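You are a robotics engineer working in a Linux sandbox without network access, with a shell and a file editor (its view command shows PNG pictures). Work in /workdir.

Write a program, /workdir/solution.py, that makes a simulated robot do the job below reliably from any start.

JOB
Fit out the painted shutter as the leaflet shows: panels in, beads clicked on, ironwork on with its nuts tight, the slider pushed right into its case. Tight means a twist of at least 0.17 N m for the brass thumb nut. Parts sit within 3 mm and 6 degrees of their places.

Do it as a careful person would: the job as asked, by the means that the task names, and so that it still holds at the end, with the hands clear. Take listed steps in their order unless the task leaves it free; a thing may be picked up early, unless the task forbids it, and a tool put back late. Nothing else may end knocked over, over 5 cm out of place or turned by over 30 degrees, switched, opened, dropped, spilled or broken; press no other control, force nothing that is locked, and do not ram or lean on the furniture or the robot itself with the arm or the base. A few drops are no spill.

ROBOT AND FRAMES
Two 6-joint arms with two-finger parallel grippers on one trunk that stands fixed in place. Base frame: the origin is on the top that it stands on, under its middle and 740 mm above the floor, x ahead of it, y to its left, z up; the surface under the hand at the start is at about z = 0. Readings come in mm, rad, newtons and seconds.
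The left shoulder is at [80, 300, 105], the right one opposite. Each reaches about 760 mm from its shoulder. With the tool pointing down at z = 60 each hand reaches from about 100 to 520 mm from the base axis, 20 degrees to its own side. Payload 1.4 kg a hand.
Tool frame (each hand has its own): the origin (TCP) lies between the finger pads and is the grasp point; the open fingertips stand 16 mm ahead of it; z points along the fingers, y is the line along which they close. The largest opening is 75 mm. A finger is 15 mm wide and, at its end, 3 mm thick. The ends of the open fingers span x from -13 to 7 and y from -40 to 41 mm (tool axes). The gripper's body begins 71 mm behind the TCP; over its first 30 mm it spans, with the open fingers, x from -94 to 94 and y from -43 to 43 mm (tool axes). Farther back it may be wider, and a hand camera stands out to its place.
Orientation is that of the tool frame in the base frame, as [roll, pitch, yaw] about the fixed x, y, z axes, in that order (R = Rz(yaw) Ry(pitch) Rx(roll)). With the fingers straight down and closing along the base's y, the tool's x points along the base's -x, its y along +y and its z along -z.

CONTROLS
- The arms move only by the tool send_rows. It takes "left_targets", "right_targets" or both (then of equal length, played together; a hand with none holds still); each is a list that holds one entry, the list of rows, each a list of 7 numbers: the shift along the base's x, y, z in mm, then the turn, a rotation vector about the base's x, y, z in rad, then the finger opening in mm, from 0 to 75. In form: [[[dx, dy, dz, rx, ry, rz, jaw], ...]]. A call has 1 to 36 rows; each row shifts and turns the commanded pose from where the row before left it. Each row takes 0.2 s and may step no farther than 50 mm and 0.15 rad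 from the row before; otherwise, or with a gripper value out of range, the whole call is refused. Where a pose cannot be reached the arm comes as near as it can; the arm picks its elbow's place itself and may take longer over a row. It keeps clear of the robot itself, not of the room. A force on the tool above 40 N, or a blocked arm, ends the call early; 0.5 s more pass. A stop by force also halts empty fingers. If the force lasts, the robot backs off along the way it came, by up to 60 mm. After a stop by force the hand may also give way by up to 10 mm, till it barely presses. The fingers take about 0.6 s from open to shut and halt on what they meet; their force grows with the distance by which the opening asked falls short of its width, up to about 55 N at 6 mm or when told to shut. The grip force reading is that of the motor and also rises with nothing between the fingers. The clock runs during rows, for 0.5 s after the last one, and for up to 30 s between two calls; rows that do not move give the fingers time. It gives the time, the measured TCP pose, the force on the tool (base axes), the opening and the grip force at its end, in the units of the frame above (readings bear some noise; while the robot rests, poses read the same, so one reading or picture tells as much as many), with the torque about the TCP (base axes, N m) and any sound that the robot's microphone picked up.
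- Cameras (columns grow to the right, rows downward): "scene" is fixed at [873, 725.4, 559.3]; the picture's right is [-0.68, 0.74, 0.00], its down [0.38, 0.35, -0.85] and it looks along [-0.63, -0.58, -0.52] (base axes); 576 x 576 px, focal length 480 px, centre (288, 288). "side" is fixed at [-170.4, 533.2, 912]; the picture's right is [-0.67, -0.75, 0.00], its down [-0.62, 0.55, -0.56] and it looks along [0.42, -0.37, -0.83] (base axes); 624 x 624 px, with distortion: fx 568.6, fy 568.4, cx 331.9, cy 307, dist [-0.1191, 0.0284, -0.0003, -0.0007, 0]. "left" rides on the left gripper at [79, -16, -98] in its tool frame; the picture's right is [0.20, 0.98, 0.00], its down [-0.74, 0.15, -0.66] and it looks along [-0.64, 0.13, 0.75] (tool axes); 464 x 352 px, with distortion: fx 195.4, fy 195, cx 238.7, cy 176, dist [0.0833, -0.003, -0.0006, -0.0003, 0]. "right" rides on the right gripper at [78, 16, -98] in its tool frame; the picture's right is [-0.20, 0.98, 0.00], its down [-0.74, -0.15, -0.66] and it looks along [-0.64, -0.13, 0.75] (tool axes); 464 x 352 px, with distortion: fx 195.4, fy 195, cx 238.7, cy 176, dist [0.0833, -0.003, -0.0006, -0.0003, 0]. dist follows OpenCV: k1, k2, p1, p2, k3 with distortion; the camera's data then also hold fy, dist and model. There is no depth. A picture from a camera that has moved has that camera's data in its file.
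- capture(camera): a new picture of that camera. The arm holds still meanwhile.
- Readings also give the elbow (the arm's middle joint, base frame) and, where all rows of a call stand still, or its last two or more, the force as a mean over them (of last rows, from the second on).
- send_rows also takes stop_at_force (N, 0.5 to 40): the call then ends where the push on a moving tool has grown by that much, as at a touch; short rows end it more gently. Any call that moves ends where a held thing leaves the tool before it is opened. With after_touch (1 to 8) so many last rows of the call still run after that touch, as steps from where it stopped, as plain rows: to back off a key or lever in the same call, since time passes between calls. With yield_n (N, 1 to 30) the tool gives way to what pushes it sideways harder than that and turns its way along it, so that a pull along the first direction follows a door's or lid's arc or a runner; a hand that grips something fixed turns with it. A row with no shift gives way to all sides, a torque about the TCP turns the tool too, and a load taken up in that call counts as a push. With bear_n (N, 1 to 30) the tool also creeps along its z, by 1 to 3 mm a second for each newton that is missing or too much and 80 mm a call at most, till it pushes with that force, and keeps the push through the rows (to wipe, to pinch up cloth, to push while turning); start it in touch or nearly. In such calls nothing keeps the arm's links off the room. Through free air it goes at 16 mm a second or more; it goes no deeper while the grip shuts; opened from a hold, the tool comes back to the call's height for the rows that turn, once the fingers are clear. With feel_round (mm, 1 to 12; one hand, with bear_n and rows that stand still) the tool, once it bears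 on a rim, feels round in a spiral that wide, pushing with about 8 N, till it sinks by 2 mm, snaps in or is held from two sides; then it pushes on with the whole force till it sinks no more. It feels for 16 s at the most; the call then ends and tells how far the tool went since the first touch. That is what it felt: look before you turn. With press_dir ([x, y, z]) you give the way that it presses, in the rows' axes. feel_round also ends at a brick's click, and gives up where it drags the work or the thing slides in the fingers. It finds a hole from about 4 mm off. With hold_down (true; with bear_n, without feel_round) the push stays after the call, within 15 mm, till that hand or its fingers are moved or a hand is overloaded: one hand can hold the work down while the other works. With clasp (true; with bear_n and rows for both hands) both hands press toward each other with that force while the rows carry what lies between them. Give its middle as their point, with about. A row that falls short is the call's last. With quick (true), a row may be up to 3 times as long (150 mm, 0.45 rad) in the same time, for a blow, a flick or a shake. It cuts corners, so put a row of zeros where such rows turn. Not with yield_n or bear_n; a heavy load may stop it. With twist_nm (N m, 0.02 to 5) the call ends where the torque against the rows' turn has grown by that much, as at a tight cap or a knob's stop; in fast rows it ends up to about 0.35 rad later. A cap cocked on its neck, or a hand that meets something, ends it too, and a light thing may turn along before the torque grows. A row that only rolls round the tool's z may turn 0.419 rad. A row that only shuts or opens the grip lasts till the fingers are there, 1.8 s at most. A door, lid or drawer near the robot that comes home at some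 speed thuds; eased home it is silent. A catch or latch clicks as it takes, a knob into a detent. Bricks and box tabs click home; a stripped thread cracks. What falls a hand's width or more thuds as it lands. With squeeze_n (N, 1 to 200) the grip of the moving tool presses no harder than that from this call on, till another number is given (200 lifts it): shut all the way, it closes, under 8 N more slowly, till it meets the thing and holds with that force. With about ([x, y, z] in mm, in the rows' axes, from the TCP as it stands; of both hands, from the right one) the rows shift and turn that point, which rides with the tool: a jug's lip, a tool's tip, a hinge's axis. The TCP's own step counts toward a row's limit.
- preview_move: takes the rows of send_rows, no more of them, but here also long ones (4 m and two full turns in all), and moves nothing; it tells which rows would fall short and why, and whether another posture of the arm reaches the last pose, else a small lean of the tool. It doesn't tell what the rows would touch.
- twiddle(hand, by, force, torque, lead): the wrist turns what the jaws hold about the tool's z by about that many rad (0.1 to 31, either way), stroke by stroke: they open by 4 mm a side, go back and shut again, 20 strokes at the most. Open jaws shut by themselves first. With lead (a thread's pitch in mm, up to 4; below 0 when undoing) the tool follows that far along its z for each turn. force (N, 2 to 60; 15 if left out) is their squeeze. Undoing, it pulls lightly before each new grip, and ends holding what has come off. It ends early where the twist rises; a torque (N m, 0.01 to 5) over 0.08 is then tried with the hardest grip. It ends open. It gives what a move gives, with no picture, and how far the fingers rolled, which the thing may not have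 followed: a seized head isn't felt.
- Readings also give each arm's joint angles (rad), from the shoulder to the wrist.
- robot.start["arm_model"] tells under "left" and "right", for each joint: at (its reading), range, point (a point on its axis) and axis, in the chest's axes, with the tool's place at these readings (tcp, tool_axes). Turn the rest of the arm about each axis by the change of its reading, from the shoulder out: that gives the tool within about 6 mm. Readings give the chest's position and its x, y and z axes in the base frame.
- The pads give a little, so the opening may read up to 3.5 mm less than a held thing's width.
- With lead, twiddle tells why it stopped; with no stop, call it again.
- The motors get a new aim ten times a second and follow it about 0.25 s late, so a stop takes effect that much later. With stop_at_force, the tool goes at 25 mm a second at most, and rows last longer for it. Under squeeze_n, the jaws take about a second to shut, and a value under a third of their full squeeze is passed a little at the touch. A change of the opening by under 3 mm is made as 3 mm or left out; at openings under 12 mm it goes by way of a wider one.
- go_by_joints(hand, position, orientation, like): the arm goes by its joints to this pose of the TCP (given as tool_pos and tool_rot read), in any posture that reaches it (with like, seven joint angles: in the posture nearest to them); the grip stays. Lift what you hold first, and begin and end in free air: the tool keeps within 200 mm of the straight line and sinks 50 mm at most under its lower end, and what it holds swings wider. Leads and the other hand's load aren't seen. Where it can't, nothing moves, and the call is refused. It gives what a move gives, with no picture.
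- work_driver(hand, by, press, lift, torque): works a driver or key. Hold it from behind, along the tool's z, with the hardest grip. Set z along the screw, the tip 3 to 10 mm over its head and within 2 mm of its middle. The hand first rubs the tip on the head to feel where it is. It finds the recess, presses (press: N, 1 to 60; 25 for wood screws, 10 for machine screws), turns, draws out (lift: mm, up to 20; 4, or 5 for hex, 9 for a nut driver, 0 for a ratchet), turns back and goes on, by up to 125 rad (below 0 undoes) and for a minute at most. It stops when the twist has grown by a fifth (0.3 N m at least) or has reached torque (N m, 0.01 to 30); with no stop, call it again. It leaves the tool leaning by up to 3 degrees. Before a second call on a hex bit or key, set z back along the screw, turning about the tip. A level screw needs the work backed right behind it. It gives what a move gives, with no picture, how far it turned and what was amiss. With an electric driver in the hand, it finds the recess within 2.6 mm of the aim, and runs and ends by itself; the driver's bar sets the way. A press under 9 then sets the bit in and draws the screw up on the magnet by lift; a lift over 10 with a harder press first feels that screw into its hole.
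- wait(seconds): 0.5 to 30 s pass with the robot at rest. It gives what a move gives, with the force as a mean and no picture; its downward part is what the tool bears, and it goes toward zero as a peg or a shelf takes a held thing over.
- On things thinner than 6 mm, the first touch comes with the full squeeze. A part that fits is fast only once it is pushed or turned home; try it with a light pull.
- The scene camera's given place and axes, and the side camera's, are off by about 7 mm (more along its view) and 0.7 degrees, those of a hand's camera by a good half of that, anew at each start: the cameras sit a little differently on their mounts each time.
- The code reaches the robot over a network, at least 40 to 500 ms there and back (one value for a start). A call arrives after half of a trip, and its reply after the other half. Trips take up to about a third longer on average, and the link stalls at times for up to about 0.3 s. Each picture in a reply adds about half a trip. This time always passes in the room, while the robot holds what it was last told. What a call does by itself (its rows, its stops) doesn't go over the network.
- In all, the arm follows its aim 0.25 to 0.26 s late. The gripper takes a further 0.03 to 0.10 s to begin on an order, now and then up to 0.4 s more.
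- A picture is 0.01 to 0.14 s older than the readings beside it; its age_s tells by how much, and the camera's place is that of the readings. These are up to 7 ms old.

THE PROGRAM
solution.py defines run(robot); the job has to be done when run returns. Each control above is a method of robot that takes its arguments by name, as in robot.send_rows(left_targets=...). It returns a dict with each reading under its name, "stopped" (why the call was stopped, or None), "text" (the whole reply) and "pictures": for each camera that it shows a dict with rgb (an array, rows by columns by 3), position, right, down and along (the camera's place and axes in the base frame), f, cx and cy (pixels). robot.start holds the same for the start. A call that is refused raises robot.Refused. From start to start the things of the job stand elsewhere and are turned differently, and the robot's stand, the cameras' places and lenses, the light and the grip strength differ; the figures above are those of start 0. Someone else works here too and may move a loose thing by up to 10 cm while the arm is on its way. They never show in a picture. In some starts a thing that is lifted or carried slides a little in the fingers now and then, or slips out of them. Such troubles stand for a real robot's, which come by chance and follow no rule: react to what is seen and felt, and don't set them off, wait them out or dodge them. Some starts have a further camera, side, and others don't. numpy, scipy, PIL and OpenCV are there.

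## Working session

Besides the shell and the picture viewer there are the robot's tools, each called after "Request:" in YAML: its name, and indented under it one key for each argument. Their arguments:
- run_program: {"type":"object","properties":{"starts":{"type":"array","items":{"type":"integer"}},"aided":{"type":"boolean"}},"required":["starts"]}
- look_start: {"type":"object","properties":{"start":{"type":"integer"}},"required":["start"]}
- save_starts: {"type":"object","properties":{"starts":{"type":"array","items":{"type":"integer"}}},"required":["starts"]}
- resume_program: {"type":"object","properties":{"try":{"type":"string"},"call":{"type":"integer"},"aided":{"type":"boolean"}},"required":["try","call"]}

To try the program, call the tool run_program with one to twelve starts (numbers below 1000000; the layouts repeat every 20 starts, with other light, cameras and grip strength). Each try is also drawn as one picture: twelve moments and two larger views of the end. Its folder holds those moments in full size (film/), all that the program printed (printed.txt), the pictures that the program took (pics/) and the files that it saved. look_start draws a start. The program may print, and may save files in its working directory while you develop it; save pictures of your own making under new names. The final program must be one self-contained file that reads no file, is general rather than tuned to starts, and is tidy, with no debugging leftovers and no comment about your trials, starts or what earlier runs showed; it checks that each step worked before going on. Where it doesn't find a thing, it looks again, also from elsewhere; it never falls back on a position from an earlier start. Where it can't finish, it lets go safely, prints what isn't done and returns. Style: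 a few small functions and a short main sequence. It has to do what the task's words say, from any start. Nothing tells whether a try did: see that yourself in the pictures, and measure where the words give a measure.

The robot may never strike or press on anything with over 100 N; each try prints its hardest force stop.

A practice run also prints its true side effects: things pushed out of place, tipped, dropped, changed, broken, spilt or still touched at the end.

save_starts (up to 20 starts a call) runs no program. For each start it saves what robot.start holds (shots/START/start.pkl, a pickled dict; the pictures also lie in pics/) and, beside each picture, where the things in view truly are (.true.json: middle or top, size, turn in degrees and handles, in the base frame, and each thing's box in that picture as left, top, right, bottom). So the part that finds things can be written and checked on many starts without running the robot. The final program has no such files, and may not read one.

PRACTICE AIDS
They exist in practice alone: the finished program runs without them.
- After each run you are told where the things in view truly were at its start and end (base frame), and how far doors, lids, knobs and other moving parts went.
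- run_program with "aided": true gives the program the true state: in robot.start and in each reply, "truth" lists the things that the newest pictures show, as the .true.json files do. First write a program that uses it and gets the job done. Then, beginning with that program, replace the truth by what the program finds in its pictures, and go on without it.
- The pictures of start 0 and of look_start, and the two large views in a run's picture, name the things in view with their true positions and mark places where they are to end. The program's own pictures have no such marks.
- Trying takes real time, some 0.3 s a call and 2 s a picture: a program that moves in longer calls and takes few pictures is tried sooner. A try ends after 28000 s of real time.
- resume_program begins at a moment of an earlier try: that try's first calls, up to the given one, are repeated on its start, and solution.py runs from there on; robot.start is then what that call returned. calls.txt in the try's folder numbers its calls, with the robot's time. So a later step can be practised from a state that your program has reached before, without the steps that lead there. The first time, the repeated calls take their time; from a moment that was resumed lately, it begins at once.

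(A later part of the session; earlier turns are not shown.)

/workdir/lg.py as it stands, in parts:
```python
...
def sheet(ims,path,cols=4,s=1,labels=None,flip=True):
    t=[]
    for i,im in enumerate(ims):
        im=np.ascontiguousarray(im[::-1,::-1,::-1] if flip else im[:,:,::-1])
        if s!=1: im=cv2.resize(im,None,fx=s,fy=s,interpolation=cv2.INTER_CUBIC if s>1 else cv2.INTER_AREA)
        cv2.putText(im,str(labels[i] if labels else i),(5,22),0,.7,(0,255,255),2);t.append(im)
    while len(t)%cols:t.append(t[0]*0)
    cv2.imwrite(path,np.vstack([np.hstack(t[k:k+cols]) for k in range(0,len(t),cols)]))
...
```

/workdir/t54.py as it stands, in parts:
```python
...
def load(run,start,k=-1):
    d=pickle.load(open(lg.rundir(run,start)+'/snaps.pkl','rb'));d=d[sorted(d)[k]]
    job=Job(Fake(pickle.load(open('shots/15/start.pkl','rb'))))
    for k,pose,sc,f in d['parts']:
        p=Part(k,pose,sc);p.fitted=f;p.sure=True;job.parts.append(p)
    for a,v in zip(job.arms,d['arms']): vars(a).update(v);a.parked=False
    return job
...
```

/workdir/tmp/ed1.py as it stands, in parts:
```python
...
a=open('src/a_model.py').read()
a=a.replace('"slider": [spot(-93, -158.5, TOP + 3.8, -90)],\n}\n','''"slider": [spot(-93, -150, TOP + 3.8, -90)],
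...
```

Request:
run_program:
  starts: [100,101,103,107,111,113,114,115,116,117,118,119]

```text
start 100: the program ran to its end; ended at 1552 s after 1373 calls; force stops 0; side effects: none; picture: runs/024_start100/film.png
truly, at the start (base frame, mm): orange shutter panel middle [219.0, 464.0, 20.0], turned -128.0 degrees; orange shutter panel middle [364.0, 495.0, 20.0], turned 170.0 degrees; black shutter hinge middle [495.0, 479.0, 17.0], turned 46.0 degrees; black shutter hinge middle [512.0, 339.0, 17.0], turned 35.0 degrees; black bow handle middle [512.0, 170.0, 31.0], turned -90.0 degrees; black tower bolt case middle [512.0, -39.0, 18.0], turned -90.0 degrees; tower bolt slider middle [512.0, -252.0, 26.0], turned -90.0 degrees; long teal bead strip middle [302.0, -240.0, 16.0], turned -90.0 degrees; long teal bead strip middle [350.0, -240.0, 16.0], turned -90.0 degrees; long teal bead strip middle [398.0, -240.0, 16.0], turned -90.0 degrees; long teal bead strip middle [446.0, -240.0, 16.0], turned -90.0 degrees; short teal bead strip middle [206.0, 350.0, 16.0], turned -86.0 degrees; short teal bead strip middle [239.0, 308.0, 16.0], turned -90.0 degrees; short teal bead strip middle [394.0, 374.0, 16.0], turned -43.0 degrees; short teal bead strip middle [361.0, 308.0, 16.0], turned -90.0 degrees; brass thumb nut middle [215.0, -307.0, 19.0], turned 72.0 degrees
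truly, at the end (base frame, mm): orange shutter panel middle [327.0, 150.0, 38.0], turned 90.0 degrees; orange shutter panel middle [327.0, -20.0, 38.0], turned 90.0 degrees; black shutter hinge middle [431.0, 190.0, 45.0], turned -90.0 degrees; black shutter hinge middle [430.0, -61.0, 45.0], turned -91.0 degrees; black bow handle middle [235.0, 160.0, 59.0], turned 90.0 degrees; black tower bolt case middle [233.0, -49.0, 46.0], turned -90.0 degrees; tower bolt slider middle [233.0, -85.0, 58.0], turned -90.0 degrees; long teal bead strip middle [277.0, 150.0, 44.0], turned -90.0 degrees; long teal bead strip middle [377.0, -20.0, 44.0], turned -90.0 degrees; long teal bead strip middle [377.0, 150.0, 44.0], turned -90.0 degrees; long teal bead strip middle [277.0, -20.0, 44.0], turned -90.0 degrees; short teal bead strip middle [327.0, 90.0, 44.0], turned -90.0 degrees; short teal bead strip middle [327.0, 40.0, 44.0], turned -91.0 degrees; short teal bead strip middle [327.0, 210.0, 44.0], turned -90.0 degrees; short teal bead strip middle [327.0, -80.0, 44.0], turned -90.0 degrees; brass thumb nut middle [415.0, 190.0, 51.0], turned 108.0 degrees
The shutter is fitted out.

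start 101: the program ran to its end; ended at 2190 s after 1615 calls; force stops 0; side effects: none; picture: runs/024_start101/film.png
truly, at the start (base frame, mm): orange shutter panel middle [239.0, 397.0, 20.0], turned -90.0 degrees; orange shutter panel middle [361.0, 397.0, 20.0], turned -90.0 degrees; black shutter hinge middle [475.0, 443.0, 17.0], turned -69.0 degrees; black shutter hinge middle [482.0, 302.0, 17.0], turned -90.0 degrees; black bow handle middle [479.0, 127.0, 31.0], turned -89.0 degrees; black tower bolt case middle [512.0, -89.0, 18.0], turned -90.0 degrees; tower bolt slider middle [512.0, -302.0, 26.0], turned -90.0 degrees; long teal bead strip middle [302.0, -290.0, 16.0], turned -90.0 degrees; long teal bead strip middle [350.0, -290.0, 16.0], turned -90.0 degrees; long teal bead strip middle [398.0, -290.0, 16.0], turned -90.0 degrees; long teal bead strip middle [446.0, -290.0, 16.0], turned -90.0 degrees; short teal bead strip middle [239.0, 305.0, 16.0], turned -90.0 degrees; short teal bead strip middle [126.0, 217.0, 7.0], turned 2.0 degrees; short teal bead strip middle [361.0, 305.0, 16.0], turned -90.0 degrees; short teal bead strip middle [361.0, 258.0, 16.0], turned -90.0 degrees; brass thumb nut middle [233.0, -347.0, 19.0], turned -36.0 degrees
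truly, at the end (base frame, mm): orange shutter panel middle [327.0, -70.0, 38.0], turned 90.0 degrees; orange shutter panel middle [327.0, 100.0, 38.0], turned -90.0 degrees; black shutter hinge middle [431.0, 140.0, 45.0], turned -90.0 degrees; black shutter hinge middle [429.0, -110.0, 45.0], turned -90.0 degrees; black bow handle middle [235.0, 110.0, 59.0], turned -90.0 degrees; black tower bolt case middle [233.0, -98.0, 46.0], turned -90.0 degrees; tower bolt slider middle [233.0, -135.0, 58.0], turned -90.0 degrees; long teal bead strip middle [277.0, 100.0, 44.0], turned -90.0 degrees; long teal bead strip middle [377.0, -70.0, 44.0], turned -90.0 degrees; long teal bead strip middle [377.0, 100.0, 44.0], turned -90.0 degrees; long teal bead strip middle [277.0, -70.0, 44.0], turned -90.0 degrees; short teal bead strip middle [327.0, 160.0, 44.0], turned -91.0 degrees; short teal bead strip middle [327.0, -10.0, 44.0], turned -90.0 degrees; short teal bead strip middle [327.0, 40.0, 44.0], turned -91.0 degrees; short teal bead strip middle [327.0, -130.0, 44.0], turned -91.0 degrees; brass thumb nut middle [415.0, 140.0, 51.0], turned 9.0 degrees
The shutter is fitted out.

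start 103: the program ran to its end; ended at 3286 s after 2731 calls; force stops 5, the hardest at 55 N; side effects: none; picture: runs/024_start103/film.png
truly, at the start (base frame, mm): orange shutter panel middle [241.0, 449.0, 20.0], turned -7.0 degrees; orange shutter panel middle [361.0, 497.0, 20.0], turned -90.0 degrees; black shutter hinge middle [522.0, 512.0, 17.0], turned 76.0 degrees; black shutter hinge middle [482.0, 402.0, 17.0], turned -90.0 degrees; black bow handle middle [512.0, 220.0, 31.0], turned -90.0 degrees; black tower bolt case middle [506.0, -73.0, 18.0], turned -85.0 degrees; tower bolt slider middle [510.0, -262.0, 26.0], turned -87.0 degrees; long teal bead strip middle [302.0, -190.0, 16.0], turned -90.0 degrees; long teal bead strip middle [350.0, -190.0, 16.0], turned -90.0 degrees; long teal bead strip middle [398.0, -190.0, 16.0], turned -90.0 degrees; long teal bead strip middle [446.0, -190.0, 16.0], turned -90.0 degrees; short teal bead strip middle [156.0, 298.0, 12.0], turned -29.0 degrees; short teal bead strip middle [239.0, 358.0, 16.0], turned -90.0 degrees; short teal bead strip middle [437.0, 560.0, 16.0], turned 14.0 degrees; short teal bead strip middle [361.0, 358.0, 16.0], turned -90.0 degrees; brass thumb nut middle [219.0, -271.0, 19.0], turned -87.0 degrees
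truly, at the end (base frame, mm): orange shutter panel middle [326.0, 30.0, 38.0], turned -90.0 degrees; orange shutter panel middle [327.0, 200.0, 38.0], turned -90.0 degrees; black shutter hinge middle [430.0, 240.0, 45.0], turned -90.0 degrees; black shutter hinge middle [430.0, -11.0, 45.0], turned -90.0 degrees; black bow handle middle [235.0, 209.0, 59.0], turned -90.0 degrees; black tower bolt case middle [233.0, 1.0, 46.0], turned -90.0 degrees; tower bolt slider middle [234.0, -35.0, 58.0], turned -90.0 degrees; long teal bead strip middle [277.0, 200.0, 44.0], turned -90.0 degrees; long teal bead strip middle [377.0, 30.0, 44.0], turned -90.0 degrees; long teal bead strip middle [377.0, 200.0, 44.0], turned -90.0 degrees; long teal bead strip middle [277.0, 30.0, 44.0], turned -90.0 degrees; short teal bead strip middle [327.0, 260.0, 44.0], turned 89.0 degrees; short teal bead strip middle [327.0, 90.0, 44.0], turned -90.0 degrees; short teal bead strip middle [327.0, 140.0, 44.0], turned 90.0 degrees; short teal bead strip middle [327.0, -30.0, 44.0], turned -90.0 degrees; brass thumb nut middle [234.0, 290.0, 51.0], turned 32.0 degrees
The shutter is fitted out.

start 107: the program ran to its end; ended at 728 s after 340 calls; force stops 34, the hardest at 90 N; side effects: sh leaf was pushed out of place; sh panel1 is still touched; sh bead3 is still touched; picture: runs/024_start107/film.png
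truly, at the start (base frame, mm): orange shutter panel middle [208.0, 423.0, 20.0], turned 74.0 degrees; orange shutter panel middle [366.0, 539.0, 11.0], turned 154.0 degrees; black shutter hinge middle [492.0, 421.0, 17.0], turned 175.0 degrees; black shutter hinge middle [482.0, 302.0, 17.0], turned -90.0 degrees; black bow handle middle [512.0, 120.0, 31.0], turned -90.0 degrees; black tower bolt case middle [512.0, -89.0, 18.0], turned -90.0 degrees; tower bolt slider middle [512.0, -302.0, 26.0], turned -90.0 degrees; long teal bead strip middle [302.0, -290.0, 16.0], turned -90.0 degrees; long teal bead strip middle [350.0, -290.0, 16.0], turned -90.0 degrees; long teal bead strip middle [398.0, -290.0, 16.0], turned -90.0 degrees; long teal bead strip middle [446.0, -290.0, 16.0], turned -90.0 degrees; short teal bead strip middle [239.0, 305.0, 16.0], turned -90.0 degrees; short teal bead strip middle [239.0, 258.0, 16.0], turned -90.0 degrees; short teal bead strip middle [361.0, 305.0, 16.0], turned -90.0 degrees; short teal bead strip middle [361.0, 367.0, 16.0], turned -100.0 degrees; brass thumb nut middle [253.0, -367.0, 19.0], turned 82.0 degrees
truly, at the end (base frame, mm): orange shutter panel middle [238.0, 74.0, 49.0], turned -94.0 degrees; orange shutter panel middle [228.0, -96.0, 50.0], turned 86.0 degrees; black shutter hinge middle [492.0, 420.0, 17.0], turned 175.0 degrees; black shutter hinge middle [482.0, 301.0, 17.0], turned -90.0 degrees; black bow handle middle [512.0, 119.0, 31.0], turned -90.0 degrees; black tower bolt case middle [513.0, -90.0, 18.0], turned -90.0 degrees; tower bolt slider middle [513.0, -303.0, 26.0], turned -90.0 degrees; long teal bead strip middle [189.0, 78.0, 58.0], turned -94.0 degrees; long teal bead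 strip middle [278.0, -98.0, 53.0], turned -94.0 degrees; long teal bead strip middle [289.0, 71.0, 52.0], turned -94.0 degrees; long teal bead strip middle [208.0, -89.0, 70.0], turned -94.0 degrees; short teal bead strip middle [239.0, 304.0, 16.0], turned -90.0 degrees; short teal bead strip middle [239.0, 257.0, 16.0], turned -90.0 degrees; short teal bead strip middle [361.0, 304.0, 16.0], turned -90.0 degrees; short teal bead strip middle [361.0, 366.0, 16.0], turned -100.0 degrees; brass thumb nut middle [254.0, -368.0, 19.0], turned 82.0 degrees
Stopped before a long bead was fitted: stopped in row 3 (right hand): the force on the tool passed its limit at 56 N (the readings are from after the stop); the commanded pose is now the measured one.
Not done: long bead, short bead, short bead, short bead, short bead, hinge, hinge, case, handle, nut, nut, nut, nut, nut, slider
The right hand is not clear yet: stopped in row 3 (right hand): the force on the tool passed its limit at 53 N (the readings are from after the stop); the commanded pose is now the measured one.
The right hand is not clear yet: stopped in row 3 (right hand): the force on the tool passed its limit at 72 N (the readings are from after the stop); the commanded pose is now the measured one.
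The right hand is not clear yet: stopped in row 3 (right hand): the force on the tool passed its limit at 54 N (the readings are from after the stop); the commanded pose is now the measured one.

start 111: the program ran to its end; ended at 1754 s after 1473 calls; force stops 0; side effects: none; picture: runs/024_start111/film.png
truly, at the start (base frame, mm): orange shutter panel middle [169.0, 566.0, 20.0], turned 136.0 degrees; orange shutter panel middle [311.0, 547.0, 20.0], turned -90.0 degrees; black shutter hinge middle [456.0, 567.0, 17.0], turned 59.0 degrees; black shutter hinge middle [424.0, 452.0, 17.0], turned -2.0 degrees; black bow handle middle [462.0, 270.0, 31.0], turned -90.0 degrees; black tower bolt case middle [462.0, 61.0, 18.0], turned -90.0 degrees; tower bolt slider middle [436.0, -173.0, 26.0], turned -91.0 degrees; long teal bead strip middle [252.0, -140.0, 16.0], turned -90.0 degrees; long teal bead strip middle [300.0, -140.0, 16.0], turned -90.0 degrees; long teal bead strip middle [348.0, -140.0, 16.0], turned -90.0 degrees; long teal bead strip middle [396.0, -140.0, 16.0], turned -90.0 degrees; short teal bead strip middle [163.0, 448.0, 16.0], turned -91.0 degrees; short teal bead strip middle [189.0, 408.0, 16.0], turned -90.0 degrees; short teal bead strip middle [311.0, 455.0, 16.0], turned -90.0 degrees; short teal bead strip middle [311.0, 408.0, 16.0], turned -90.0 degrees; brass thumb nut middle [181.0, -235.0, 19.0], turned 159.0 degrees
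truly, at the end (base frame, mm): orange shutter panel middle [277.0, 80.0, 38.0], turned 90.0 degrees; orange shutter panel middle [277.0, 250.0, 38.0], turned -90.0 degrees; black shutter hinge middle [380.0, 290.0, 45.0], turned -90.0 degrees; black shutter hinge middle [380.0, 40.0, 45.0], turned -90.0 degrees; black bow handle middle [185.0, 261.0, 59.0], turned 90.0 degrees; black tower bolt case middle [184.0, 51.0, 46.0], turned -90.0 degrees; tower bolt slider middle [184.0, 14.0, 58.0], turned -90.0 degrees; long teal bead strip middle [227.0, 250.0, 44.0], turned -90.0 degrees; long teal bead strip middle [327.0, 250.0, 44.0], turned -90.0 degrees; long teal bead strip middle [327.0, 80.0, 44.0], turned -90.0 degrees; long teal bead strip middle [227.0, 80.0, 44.0], turned -90.0 degrees; short teal bead strip middle [277.0, 310.0, 44.0], turned -91.0 degrees; short teal bead strip middle [277.0, 140.0, 44.0], turned -91.0 degrees; short teal bead strip middle [277.0, 190.0, 44.0], turned -91.0 degrees; short teal bead strip middle [277.0, 20.0, 44.0], turned -89.0 degrees; brass thumb nut middle [184.0, 340.0, 51.0], turned -116.0 degrees
The shutter is fitted out.

start 113: the program ran to its end; ended at 1877 s after 1257 calls; force stops 0; side effects: none; picture: runs/024_start113/film.png
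truly, at the start (base frame, mm): orange shutter panel middle [221.0, 393.0, 20.0], turned -160.0 degrees; orange shutter panel middle [361.0, 347.0, 20.0], turned -90.0 degrees; black shutter hinge middle [499.0, 412.0, 17.0], turned 151.0 degrees; black shutter hinge middle [474.0, 273.0, 17.0], turned 164.0 degrees; black bow handle middle [512.0, 70.0, 31.0], turned -90.0 degrees; black tower bolt case middle [512.0, -139.0, 18.0], turned -90.0 degrees; tower bolt slider middle [512.0, -352.0, 26.0], turned -90.0 degrees; long teal bead strip middle [302.0, -340.0, 16.0], turned -90.0 degrees; long teal bead strip middle [350.0, -340.0, 16.0], turned -90.0 degrees; long teal bead strip middle [398.0, -340.0, 16.0], turned -90.0 degrees; long teal bead strip middle [446.0, -340.0, 16.0], turned -90.0 degrees; short teal bead strip middle [239.0, 255.0, 16.0], turned -90.0 degrees; short teal bead strip middle [239.0, 208.0, 16.0], turned -90.0 degrees; short teal bead strip middle [361.0, 255.0, 16.0], turned -90.0 degrees; short teal bead strip middle [361.0, 208.0, 16.0], turned -90.0 degrees; brass thumb nut middle [230.0, -401.0, 19.0], turned -178.0 degrees
truly, at the end (base frame, mm): orange shutter panel middle [327.0, -119.0, 38.0], turned -90.0 degrees; orange shutter panel middle [327.0, 50.0, 38.0], turned -90.0 degrees; black shutter hinge middle [430.0, 90.0, 45.0], turned -91.0 degrees; black shutter hinge middle [430.0, -160.0, 45.0], turned -90.0 degrees; black bow handle middle [235.0, 60.0, 59.0], turned -90.0 degrees; black tower bolt case middle [233.0, -148.0, 46.0], turned -90.0 degrees; tower bolt slider middle [233.0, -185.0, 58.0], turned -90.0 degrees; long teal bead strip middle [277.0, 50.0, 44.0], turned -90.0 degrees; long teal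 bead strip middle [377.0, -120.0, 44.0], turned -90.0 degrees; long teal bead strip middle [377.0, 50.0, 44.0], turned -90.0 degrees; long teal bead strip middle [277.0, -120.0, 44.0], turned -90.0 degrees; short teal bead strip middle [327.0, 110.0, 44.0], turned -91.0 degrees; short teal bead strip middle [327.0, -60.0, 44.0], turned -90.0 degrees; short teal bead strip middle [327.0, -10.0, 44.0], turned -91.0 degrees; short teal bead strip middle [327.0, -180.0, 44.0], turned 91.0 degrees; brass thumb nut middle [415.0, 90.0, 51.0], turned 42.0 degrees
The shutter is fitted out.

start 114: the program ran to its end; ended at 1858 s after 1601 calls; force stops 0; side effects: none; picture: runs/024_start114/film.png
truly, at the start (base frame, mm): orange shutter panel middle [239.0, 447.0, 20.0], turned -90.0 degrees; orange shutter panel middle [361.0, 447.0, 20.0], turned -90.0 degrees; black shutter hinge middle [509.0, 483.0, 17.0], turned -125.0 degrees; black shutter hinge middle [509.0, 350.0, 17.0], turned -79.0 degrees; black bow handle middle [512.0, 170.0, 31.0], turned -90.0 degrees; black tower bolt case middle [512.0, -39.0, 18.0], turned -90.0 degrees; tower bolt slider middle [512.0, -252.0, 26.0], turned -90.0 degrees; long teal bead strip middle [302.0, -240.0, 16.0], turned -90.0 degrees; long teal bead strip middle [350.0, -240.0, 16.0], turned -90.0 degrees; long teal bead strip middle [398.0, -240.0, 16.0], turned -90.0 degrees; long teal bead strip middle [446.0, -240.0, 16.0], turned -90.0 degrees; short teal bead strip middle [178.0, 214.0, 16.0], turned -177.0 degrees; short teal bead strip middle [227.0, 340.0, 16.0], turned 30.0 degrees; short teal bead strip middle [361.0, 355.0, 16.0], turned -90.0 degrees; short teal bead strip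 middle [363.0, 320.0, 16.0], turned -87.0 degrees; brass thumb nut middle [235.0, -299.0, 19.0], turned 133.0 degrees
truly, at the end (base frame, mm): orange shutter panel middle [327.0, -19.0, 38.0], turned 90.0 degrees; orange shutter panel middle [327.0, 150.0, 38.0], turned 90.0 degrees; black shutter hinge middle [430.0, 190.0, 45.0], turned -90.0 degrees; black shutter hinge middle [429.0, -60.0, 45.0], turned -90.0 degrees; black bow handle middle [235.0, 160.0, 59.0], turned 90.0 degrees; black tower bolt case middle [233.0, -48.0, 46.0], turned -90.0 degrees; tower bolt slider middle [233.0, -84.0, 58.0], turned -90.0 degrees; long teal bead strip middle [277.0, 150.0, 44.0], turned -90.0 degrees; long teal bead strip middle [377.0, -20.0, 44.0], turned -90.0 degrees; long teal bead strip middle [377.0, 150.0, 44.0], turned -90.0 degrees; long teal bead strip middle [277.0, -20.0, 44.0], turned -90.0 degrees; short teal bead strip middle [327.0, -80.0, 44.0], turned -91.0 degrees; short teal bead strip middle [327.0, 210.0, 44.0], turned -91.0 degrees; short teal bead strip middle [327.0, 90.0, 44.0], turned -90.0 degrees; short teal bead strip middle [327.0, 40.0, 44.0], turned -91.0 degrees; brass thumb nut middle [415.0, 190.0, 51.0], turned 85.0 degrees
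The shutter is fitted out.

start 115: the program ran to its end; ended at 1727 s after 2287 calls; force stops 0; side effects: none; picture: runs/024_start115/film.png
truly, at the start (base frame, mm): orange shutter panel middle [176.0, 522.0, 20.0], turned 70.0 degrees; orange shutter panel middle [311.0, 497.0, 20.0], turned -90.0 degrees; black shutter hinge middle [432.0, 510.0, 17.0], turned -90.0 degrees; black shutter hinge middle [452.0, 404.0, 17.0], turned -169.0 degrees; black bow handle middle [462.0, 220.0, 31.0], turned -90.0 degrees; black tower bolt case middle [462.0, 11.0, 18.0], turned -90.0 degrees; tower bolt slider middle [462.0, -202.0, 26.0], turned -90.0 degrees; long teal bead strip middle [252.0, -190.0, 16.0], turned -90.0 degrees; long teal bead strip middle [300.0, -190.0, 16.0], turned -90.0 degrees; long teal bead strip middle [348.0, -190.0, 16.0], turned -90.0 degrees; long teal bead strip middle [396.0, -190.0, 16.0], turned -90.0 degrees; short teal bead strip middle [189.0, 405.0, 16.0], turned -90.0 degrees; short teal bead strip middle [189.0, 358.0, 16.0], turned -90.0 degrees; short teal bead strip middle [224.0, 646.0, 7.0], turned 46.0 degrees; short teal bead strip middle [311.0, 358.0, 16.0], turned -90.0 degrees; brass thumb nut middle [174.0, -252.0, 19.0], turned -166.0 degrees
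truly, at the end (base frame, mm): orange shutter panel middle [276.0, 30.0, 38.0], turned -90.0 degrees; orange shutter panel middle [277.0, 200.0, 38.0], turned -90.0 degrees; black shutter hinge middle [379.0, 240.0, 45.0], turned -90.0 degrees; black shutter hinge middle [380.0, -10.0, 45.0], turned -90.0 degrees; black bow handle middle [184.0, 210.0, 59.0], turned 90.0 degrees; black tower bolt case middle [183.0, 2.0, 46.0], turned -90.0 degrees; tower bolt slider middle [182.0, -34.0, 58.0], turned -90.0 degrees; long teal bead strip middle [227.0, 201.0, 44.0], turned -90.0 degrees; long teal bead strip middle [327.0, 30.0, 44.0], turned 90.0 degrees; long teal bead strip middle [327.0, 200.0, 44.0], turned -90.0 degrees; long teal bead strip middle [227.0, 31.0, 44.0], turned -90.0 degrees; short teal bead strip middle [277.0, 140.0, 44.0], turned -91.0 degrees; short teal bead strip middle [277.0, 90.0, 44.0], turned -91.0 degrees; short teal bead strip middle [277.0, 260.0, 44.0], turned -91.0 degrees; short teal bead strip middle [276.0, -30.0, 44.0], turned -91.0 degrees; brass thumb nut middle [365.0, 240.0, 51.0], turned -50.0 degrees
The shutter is fitted out.

start 116: the program ran to its end; ended at 2061 s after 1818 calls; force stops 0; side effects: none; picture: runs/024_start116/film.png
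truly, at the start (base frame, mm): orange shutter panel middle [224.0, 425.0, 20.0], turned -159.0 degrees; orange shutter panel middle [358.0, 502.0, 17.0], turned -80.0 degrees; black shutter hinge middle [496.0, 413.0, 17.0], turned -117.0 degrees; black shutter hinge middle [473.0, 267.0, 17.0], turned -4.0 degrees; black bow handle middle [512.0, 120.0, 31.0], turned -90.0 degrees; black tower bolt case middle [512.0, -89.0, 18.0], turned -90.0 degrees; tower bolt slider middle [512.0, -302.0, 26.0], turned -90.0 degrees; long teal bead strip middle [302.0, -290.0, 16.0], turned -90.0 degrees; long teal bead strip middle [350.0, -290.0, 16.0], turned -90.0 degrees; long teal bead strip middle [398.0, -290.0, 16.0], turned -90.0 degrees; long teal bead strip middle [446.0, -290.0, 16.0], turned -90.0 degrees; short teal bead strip middle [239.0, 305.0, 16.0], turned -90.0 degrees; short teal bead strip middle [154.0, 218.0, 12.0], turned 144.0 degrees; short teal bead strip middle [382.0, 336.0, 16.0], turned 29.0 degrees; short teal bead strip middle [361.0, 258.0, 16.0], turned -90.0 degrees; brass thumb nut middle [245.0, -421.0, 19.0], turned -80.0 degrees
truly, at the end (base frame, mm): orange shutter panel middle [327.0, 100.0, 38.0], turned 90.0 degrees; orange shutter panel middle [327.0, -70.0, 38.0], turned 90.0 degrees; black shutter hinge middle [430.0, 140.0, 45.0], turned -90.0 degrees; black shutter hinge middle [429.0, -110.0, 45.0], turned -90.0 degrees; black bow handle middle [235.0, 110.0, 59.0], turned 90.0 degrees; black tower bolt case middle [233.0, -98.0, 46.0], turned -90.0 degrees; tower bolt slider middle [233.0, -135.0, 58.0], turned -90.0 degrees; long teal bead strip middle [277.0, 100.0, 44.0], turned -90.0 degrees; long teal bead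 strip middle [377.0, -70.0, 44.0], turned -90.0 degrees; long teal bead strip middle [377.0, 100.0, 44.0], turned -90.0 degrees; long teal bead strip middle [277.0, -70.0, 44.0], turned -90.0 degrees; short teal bead strip middle [327.0, 40.0, 44.0], turned -90.0 degrees; short teal bead strip middle [327.0, -130.0, 44.0], turned -89.0 degrees; short teal bead strip middle [327.0, 160.0, 44.0], turned -91.0 degrees; short teal bead strip middle [327.0, -10.0, 44.0], turned -90.0 degrees; brass thumb nut middle [234.0, 30.0, 51.0], turned 5.0 degrees
The shutter is fitted out.

start 117: the program ran to its end; ended at 1949 s after 2419 calls; force stops 2, the hardest at 63 N; side effects: none; picture: runs/024_start117/film.png
truly, at the start (base frame, mm): orange shutter panel middle [221.0, 202.0, 20.0], turned -170.0 degrees; orange shutter panel middle [370.0, 241.0, 17.0], turned -113.0 degrees; black shutter hinge middle [511.0, 201.0, 17.0], turned 68.0 degrees; black shutter hinge middle [481.0, 85.0, 17.0], turned 68.0 degrees; black bow handle middle [512.0, -130.0, 31.0], turned -90.0 degrees; black tower bolt case middle [512.0, -339.0, 18.0], turned -90.0 degrees; tower bolt slider middle [512.0, -552.0, 26.0], turned -90.0 degrees; long teal bead strip middle [302.0, -540.0, 16.0], turned -90.0 degrees; long teal bead strip middle [350.0, -540.0, 16.0], turned -90.0 degrees; long teal bead strip middle [398.0, -540.0, 16.0], turned -90.0 degrees; long teal bead strip middle [446.0, -540.0, 16.0], turned -90.0 degrees; short teal bead strip middle [140.0, -69.0, 12.0], turned -81.0 degrees; short teal bead strip middle [207.0, 7.0, 16.0], turned -100.0 degrees; short teal bead strip middle [361.0, 55.0, 16.0], turned -90.0 degrees; short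 teal bead strip middle [361.0, 8.0, 16.0], turned -90.0 degrees; brass thumb nut middle [238.0, -663.0, 19.0], turned -151.0 degrees
truly, at the end (base frame, mm): orange shutter panel middle [325.0, -149.0, 38.0], turned 90.0 degrees; orange shutter panel middle [325.0, -319.0, 38.0], turned -90.0 degrees; black shutter hinge middle [429.0, -109.0, 45.0], turned -90.0 degrees; black shutter hinge middle [429.0, -359.0, 45.0], turned -90.0 degrees; black bow handle middle [233.0, -139.0, 59.0], turned -90.0 degrees; black tower bolt case middle [233.0, -348.0, 46.0], turned -90.0 degrees; tower bolt slider middle [234.0, -384.0, 58.0], turned -90.0 degrees; long teal bead strip middle [275.0, -149.0, 44.0], turned 90.0 degrees; long teal bead strip middle [376.0, -319.0, 44.0], turned -90.0 degrees; long teal bead strip middle [375.0, -149.0, 44.0], turned -90.0 degrees; long teal bead strip middle [276.0, -319.0, 44.0], turned -90.0 degrees; short teal bead strip middle [326.0, -379.0, 44.0], turned -89.0 degrees; short teal bead strip middle [326.0, -209.0, 44.0], turned 91.0 degrees; short teal bead strip middle [325.0, -89.0, 44.0], turned -89.0 degrees; short teal bead strip middle [326.0, -259.0, 44.0], turned -89.0 degrees; brass thumb nut middle [233.0, -219.0, 51.0], turned 74.0 degrees
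The shutter is fitted out.

start 118: the program ran to its end; ended at 2178 s after 1855 calls; force stops 0; side effects: none; picture: runs/024_start118/film.png
truly, at the start (base frame, mm): orange shutter panel middle [230.0, 480.0, 20.0], turned -112.0 degrees; orange shutter panel middle [377.0, 543.0, 20.0], turned -15.0 degrees; black shutter hinge middle [506.0, 500.0, 17.0], turned 92.0 degrees; black shutter hinge middle [482.0, 402.0, 17.0], turned -90.0 degrees; black bow handle middle [512.0, 220.0, 31.0], turned -90.0 degrees; black tower bolt case middle [512.0, 11.0, 18.0], turned -90.0 degrees; tower bolt slider middle [512.0, -202.0, 26.0], turned -90.0 degrees; long teal bead strip middle [302.0, -190.0, 16.0], turned -90.0 degrees; long teal bead strip middle [350.0, -190.0, 16.0], turned -90.0 degrees; long teal bead strip middle [398.0, -190.0, 16.0], turned -90.0 degrees; long teal bead strip middle [446.0, -190.0, 16.0], turned -90.0 degrees; short teal bead strip middle [218.0, 389.0, 16.0], turned -90.0 degrees; short teal bead strip middle [239.0, 358.0, 16.0], turned -90.0 degrees; short teal bead strip middle [360.0, 427.0, 16.0], turned 133.0 degrees; short teal bead strip middle [390.0, 355.0, 16.0], turned 80.0 degrees; brass thumb nut middle [264.0, -241.0, 19.0], turned -175.0 degrees
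truly, at the end (base frame, mm): orange shutter panel middle [327.0, 201.0, 38.0], turned -90.0 degrees; orange shutter panel middle [326.0, 31.0, 38.0], turned -90.0 degrees; black shutter hinge middle [430.0, 241.0, 45.0], turned -90.0 degrees; black shutter hinge middle [430.0, -9.0, 45.0], turned -90.0 degrees; black bow handle middle [234.0, 210.0, 59.0], turned 90.0 degrees; black tower bolt case middle [234.0, 1.0, 46.0], turned -90.0 degrees; tower bolt slider middle [234.0, -35.0, 58.0], turned -89.0 degrees; long teal bead strip middle [277.0, 200.0, 44.0], turned -90.0 degrees; long teal bead strip middle [377.0, 30.0, 44.0], turned -90.0 degrees; long teal bead strip middle [377.0, 200.0, 44.0], turned -90.0 degrees; long teal bead strip middle [277.0, 30.0, 44.0], turned -90.0 degrees; short teal bead strip middle [327.0, 140.0, 44.0], turned -90.0 degrees; short teal bead strip middle [327.0, 90.0, 44.0], turned -90.0 degrees; short teal bead strip middle [327.0, 260.0, 44.0], turned 90.0 degrees; short teal bead strip middle [327.0, -30.0, 44.0], turned 90.0 degrees; brass thumb nut middle [415.0, 240.0, 51.0], turned -123.0 degrees
The shutter is fitted out.

start 119: the program ran to its end; ended at 2160 s after 1804 calls; force stops 1, the hardest at 44 N; side effects: none; picture: runs/024_start119/film.png
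truly, at the start (base frame, mm): orange shutter panel middle [239.0, 447.0, 20.0], turned -90.0 degrees; orange shutter panel middle [361.0, 447.0, 20.0], turned -90.0 degrees; black shutter hinge middle [472.0, 486.0, 17.0], turned 167.0 degrees; black shutter hinge middle [476.0, 332.0, 17.0], turned 112.0 degrees; black bow handle middle [512.0, 170.0, 31.0], turned -90.0 degrees; black tower bolt case middle [512.0, -39.0, 18.0], turned -90.0 degrees; tower bolt slider middle [512.0, -252.0, 26.0], turned -90.0 degrees; long teal bead strip middle [302.0, -240.0, 16.0], turned -90.0 degrees; long teal bead strip middle [350.0, -240.0, 16.0], turned -90.0 degrees; long teal bead strip middle [398.0, -240.0, 16.0], turned -90.0 degrees; long teal bead strip middle [446.0, -240.0, 16.0], turned -90.0 degrees; short teal bead strip middle [160.0, 220.0, 9.0], turned 7.0 degrees; short teal bead strip middle [239.0, 308.0, 16.0], turned -90.0 degrees; short teal bead strip middle [361.0, 355.0, 16.0], turned -90.0 degrees; short teal bead strip middle [361.0, 308.0, 16.0], turned -90.0 degrees; brass thumb nut middle [233.0, -331.0, 19.0], turned 96.0 degrees
truly, at the end (base frame, mm): orange shutter panel middle [327.0, -20.0, 38.0], turned 90.0 degrees; orange shutter panel middle [327.0, 150.0, 38.0], turned 90.0 degrees; black shutter hinge middle [462.0, -46.0, 45.0], turned -90.0 degrees; black shutter hinge middle [473.0, -54.0, 35.0], turned -90.0 degrees; black bow handle middle [512.0, 170.0, 31.0], turned -90.0 degrees; black tower bolt case middle [516.0, -40.0, 18.0], turned -91.0 degrees; tower bolt slider middle [512.0, -252.0, 26.0], turned -90.0 degrees; long teal bead strip middle [277.0, 150.0, 44.0], turned -90.0 degrees; long teal bead strip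 middle [377.0, -20.0, 44.0], turned -90.0 degrees; long teal bead strip middle [377.0, 150.0, 44.0], turned -90.0 degrees; long teal bead strip middle [277.0, -20.0, 44.0], turned -90.0 degrees; short teal bead strip middle [327.0, -80.0, 44.0], turned 90.0 degrees; short teal bead strip middle [327.0, 90.0, 44.0], turned -91.0 degrees; short teal bead strip middle [327.0, 210.0, 44.0], turned -91.0 degrees; short teal bead strip middle [327.0, 40.0, 44.0], turned -91.0 degrees; brass thumb nut middle [233.0, -331.0, 19.0], turned 96.0 degrees
Stopped before a hinge was fitted: it lies otherwise than it seemed.
Not done: hinge, hinge, case, handle, nut, nut, nut, nut, nut, slider
```

View /workdir/runs/024_start107/film.png

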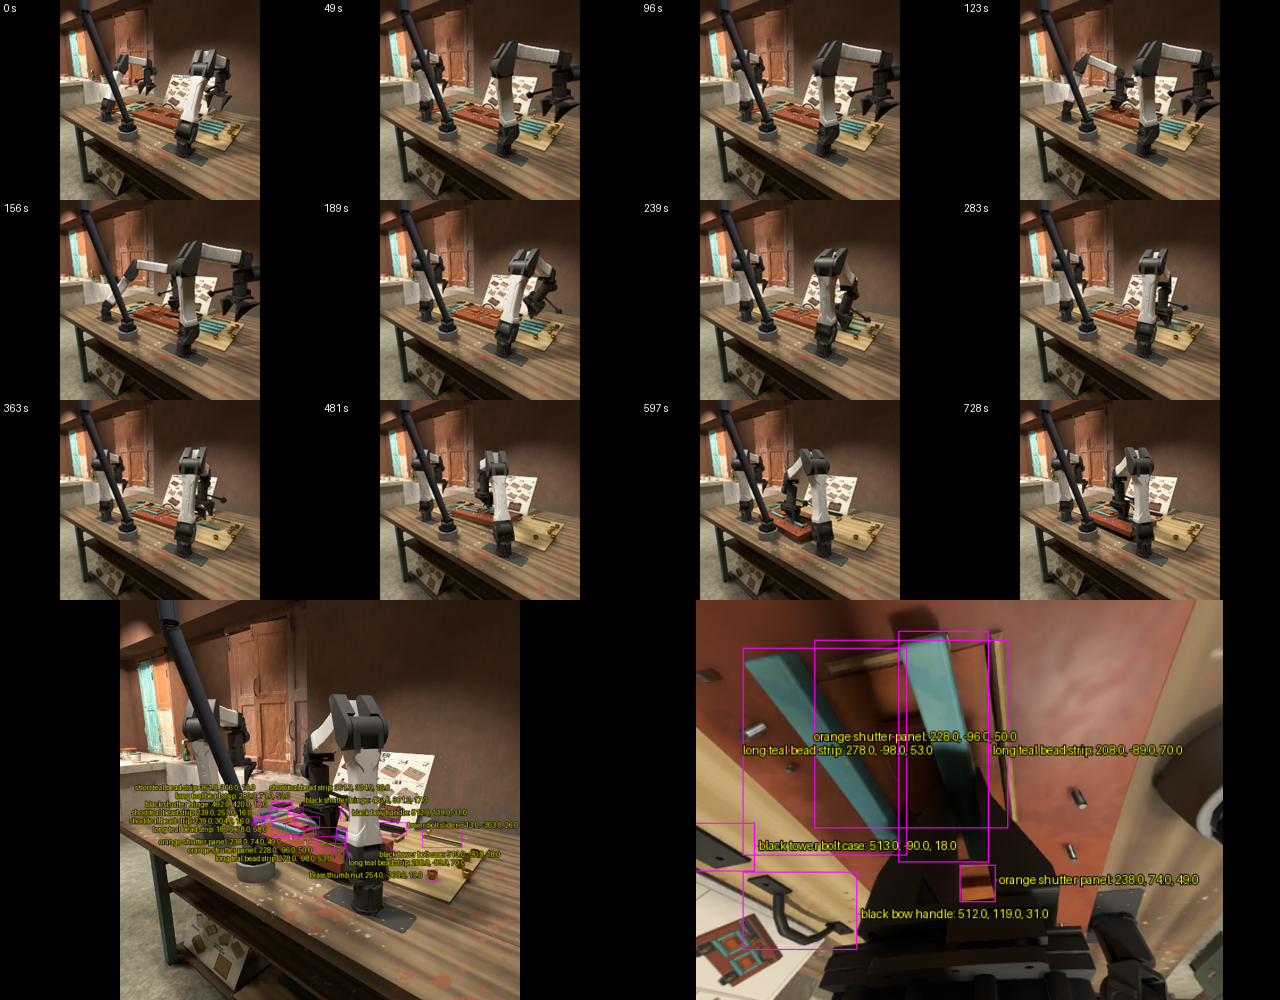

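```bash
cd /workdir; ls runs/024_start107/pics | grep png | tail -14 | tr '\n' ' '; ls runs/024_start107/film | tr '\n' ' '; grep -v preview runs/024_start107/calls.txt | tail -72 | head -45 | awk '{printf "%s:%s:%s ",$1,$2,substr($4,1,1)}'
```

```text
221_right.png 224_right.png 226_right.png 234_right.png 236_right.png 239_right.png 253_right.png 258_right.png 264_right.png 277_right.png 281_right.png 284_right.png 301_right.png 310_right.png 00_0s.png 01_49s.png 02_96s.png 03_123s.png 04_156s.png 05_189s.png 06_239s.png 07_283s.png 08_363s.png 09_481s.png 10_597s.png 11_728s.png 269:600.5:s 270:601.7:s 271:602.9:s 272:604.2:s 273:605.4:s 274:605.6:c 275:628.6:s 276:629.9:s 277:631.4:s 278:632.9:s 279:634.3:s 280:635.4:s 281:636.9:s 282:638.4:s 283:639.7:s 284:641.1:s 285:642.8:s 286:644.1:s 287:645.8:s 288:647.1:s 289:648.9:s 290:650.2:s 291:652.0:s 292:653.3:s 293:654.8:s 294:656.2:s 295:657.3:s 296:658.9:s 297:660.3:s 298:662.1:s 299:663.5:s 300:665.2:s 301:666.6:s 302:668.4:s 303:669.8:s 304:671.6:s 305:673.0:s 306:674.8:s 307:676.2:s 308:677.9:s 309:679.3:s 310:681.0:s 311:682.3:s 312:683.7:s 313:685.1:s 
```

```bash
cd /workdir && python - <<'E'
import glob,cv2,json,numpy as np,lg
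f=sorted(glob.glob('runs/024_start107/pics/*_right.png'))[-20:]
lg.sheet([cv2.imread(x)[:,:,::-1] for x in f],'v/a.png',5,.6,[x.split('/')[-1][:3] for x in f])
for x in f:
    j=json.load(open(x[:-3]+'json'));print(x.split('/')[-1][:3],np.round(j['position']),np.round(j['along'],2),np.round(j['right'],2))
E
grep -v preview runs/024_start107/calls.txt | sed -n '196,270p' | awk '{printf "%s:%d:%s ",$1,$2,substr($4,1,1)}'
```

```text
194 [ 365. -149.  167.] [ 0.11  0.63 -0.77] [-0.98  0.19  0.01]
209 [ 365. -148.  205.] [ 0.12  0.62 -0.77] [-0.98  0.19  0.  ]
211 [ 429. -366.  185.] [ 0.11  0.63 -0.77] [-0.98  0.2   0.02]
213 [ 432. -365.  153.] [ 0.11  0.63 -0.77] [-0.98  0.18  0.01]
217 [ 392. -420.  185.] [ 0.34  0.72 -0.6 ] [-0.88  0.47  0.06]
219 [ 303. -275.  186.] [ 0.79 -0.1  -0.6 ] [0.15 0.99 0.02]
221 [ 410. -146.  177.] [ 0.17 -0.82 -0.55] [0.98 0.19 0.02]
224 [ 345. -351.  183.] [ 0.17  0.61 -0.77] [-0.97  0.25 -0.02]
226 [ 346. -348.  152.] [ 0.17  0.62 -0.76] [-0.97  0.24 -0.01]
234 [ 264. -150.  184.] [ 0.12  0.62 -0.77] [-0.98  0.19 -0.  ]
236 [ 267. -147.  177.] [ 0.12  0.61 -0.78] [-0.98  0.2   0.01]
239 [ 266. -148.  170.] [ 0.12  0.61 -0.78] [-0.98  0.2   0.01]
253 [ 267. -145.  172.] [ 0.11  0.62 -0.78] [-0.98  0.2   0.01]
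258 [ 270. -141.  192.] [ 0.1   0.6  -0.79] [-0.98  0.19  0.02]
264 [ 274. -138.  207.] [ 0.07  0.59 -0.8 ] [-0.98  0.19  0.05]
277 [ 280. -134.  222.] [ 0.05  0.57 -0.82] [-0.98  0.19  0.07]
281 [ 271. -136.  200.] [ 0.09  0.55 -0.83] [-0.98  0.19  0.02]
284 [ 272. -137.  194.] [ 0.08  0.54 -0.83] [-0.98  0.2   0.03]
301 [ 134. -136.  176.] [ 0.08  0.53 -0.84] [-0.98  0.21  0.04]
310 [ 179. -164.  174.] [ 0.04  0.58 -0.82] [-0.95  0.27  0.14]
197:366:c 198:375:s 199:376:s 200:378:s 201:379:s 202:380:s 203:383:s 204:383:c 205:384:s 206:385:c 207:386:s 208:387:s 209:388:c 210:389:s 211:390:s 212:392:s 213:393:s 214:394:s 215:395:s 216:397:s 217:414:s 218:415:s 219:417:s 220:418:s 221:419:s 222:419:c 223:427:s 224:428:s 225:429:s 226:430:s 227:430:c 228:446:s 229:447:s 230:448:s 231:449:s 232:450:c 233:481:s 234:482:s 235:483:s 236:485:s 237:485:s 238:486:s 239:488:s 240:491:s 241:493:s 242:495:s 243:496:s 244:497:c 245:528:s 246:529:s 247:529:c 248:536:s 249:538:s 250:538:c 251:545:s 252:546:s 253:547:s 254:549:s 255:552:s 256:553:s 257:555:s 258:556:s 259:557:s 260:558:s 261:560:s 262:561:s 263:563:s 264:564:s 265:565:s 266:566:c 267:597:s 268:599:s 269:600:s 270:601:s 271:602:s 
```

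View /workdir/v/a.png

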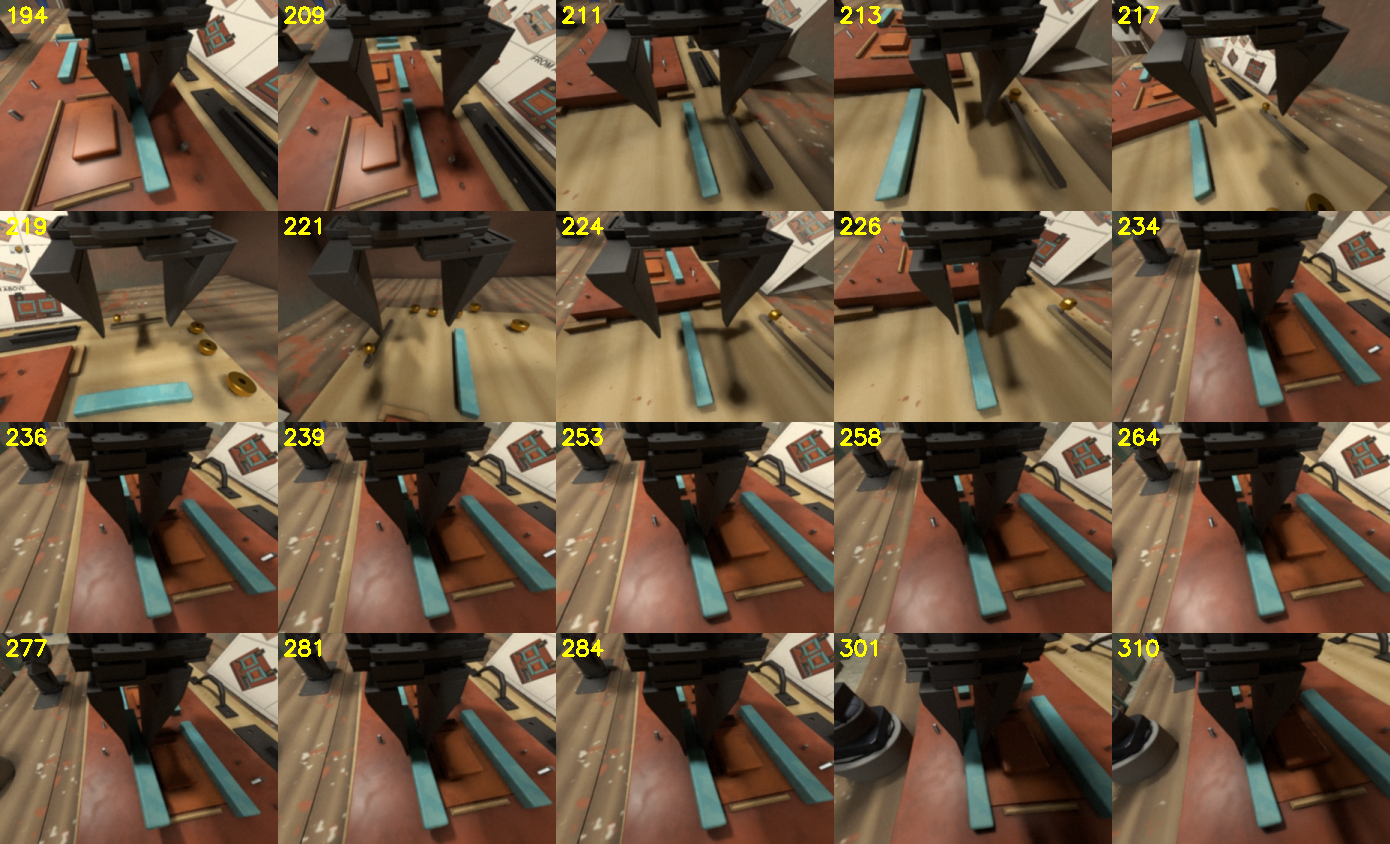

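```bash
cd /workdir && sed -n '186,198p;233,267p' runs/024_start107/calls.txt | awk '{printf "%s:%.1f:%s ",$1,$2-t,substr($4,1,1);t=$2}'; python - <<'E'
import glob,cv2,json,numpy as np,lg
f=sorted(glob.glob('runs/024_start119/pics/*_[lr]*.png'),key=lambda x:int(x.split('/')[-1].split('_')[0]));print(len(f))
for k,x in enumerate(f):
    j=json.load(open(x[:-3]+'json'))
    if 70<k<150:print(x.split('/')[-1][:5],*np.round(j['position']).astype(int),end=' | ')
E
```

```text
186:326.4:c 187:7.6:s 188:1.4:s 189:0.2:c 190:3.5:s 191:0.3:c 192:3.4:s 193:0.2:c 194:20.4:s 195:0.2:c 196:2.5:s 197:0.3:c 198:8.8:s 233:106.2:s 234:1.2:s 235:1.2:s 236:1.2:s 237:0.9:s 238:1.0:s 239:2.0:s 240:2.8:s 241:1.9:s 242:2.0:s 243:1.3:s 244:0.3:c 245:31.3:s 246:1.1:s 247:0.3:c 248:6.9:s 249:1.2:s 250:0.2:c 251:6.9:s 252:0.9:s 253:1.0:s 254:2.0:s 255:3.3:s 256:1.0:s 257:1.9:s 258:1.2:s 259:1.1:s 260:1.4:s 261:1.1:s 262:1.2:s 263:2.4:s 264:1.1:s 265:1.2:s 266:0.3:c 267:31.3:s 234
756_l 249 15 172 | 771_l 248 18 204 | 774_l 161 286 181 | 776_l 160 286 145 | 783_l 247 69 185 | 785_l 248 67 181 | 790_l 248 65 172 | 804_l 248 66 198 | 807_l 282 336 178 | 809_l 282 337 146 | 816_l 250 187 182 | 820_l 249 188 177 | 825_l 250 188 169 | 838_l 249 187 200 | 898_l 491 261 189 | 900_l 496 262 155 | 913_l 30 109 145 | 925_r 225 120 146 | 927_r 225 119 115 | 936_r 445 -172 156 | 938_r 443 -168 153 | 941_r 442 -166 144 | 955_r 442 -175 179 | 957_r 447 -203 184 | 960_r 301 -123 184 | 962_r 327 43 187 | 966_r 447 -204 183 | 968_r 300 -126 181 | 970_r 324 45 185 | 974_l 474 108 108 | 977_l 266 -19 163 | 979_l 292 116 162 | 981_l 399 213 163 | 1050_ 475 105 119 | 1054_ 266 -22 164 | 1056_ 295 116 160 | 1058_ 398 213 161 | 1160_ 369 -7 128 | 1162_ 372 -6 98 | 1177_ 405 -203 160 | 1179_ 298 -112 164 | 1181_ 267 30 165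 | 1190_ 480 -152 122 | 1194_ 265 -23 164 | 1197_ 297 116 160 | 1199_ 397 214 164 | 1210_ 511 16 206 | 1215_ 266 -22 164 | 1217_ 296 118 160 | 1219_ 397 215 162 | 1230_ 472 106 121 | 1233_ 268 -18 162 | 1235_ 293 114 162 | 1237_ 397 214 162 | 1254_ 374 -3 141 | 1256_ 372 -4 106 | 1270_ 403 -205 159 | 1272_ 296 -114 162 | 1274_ 266 27 165 | 1282_ 476 -147 123 | 1287_ 270 -24 163 | 1289_ 296 113 161 | 1291_ 400 214 163 | 1314_ 373 459 173 | 1317_ 372 460 139 | 1324_ 186 148 140 | 1333_ 225 122 147 | 1335_ 224 121 112 | 1349_ 446 -170 157 | 1352_ 448 -170 152 | 1355_ 448 -170 146 | 1367_ 447 -171 143 | 1371_ 344 -288 118 | 1381_ 319 -319 182 | 1384_ 186 -219 181 | 1387_ 238 -58 182 | 1389_ 337 -290 151 | 1391_ 340 -289 118 | 1398_ 446 -169 160 | 
```

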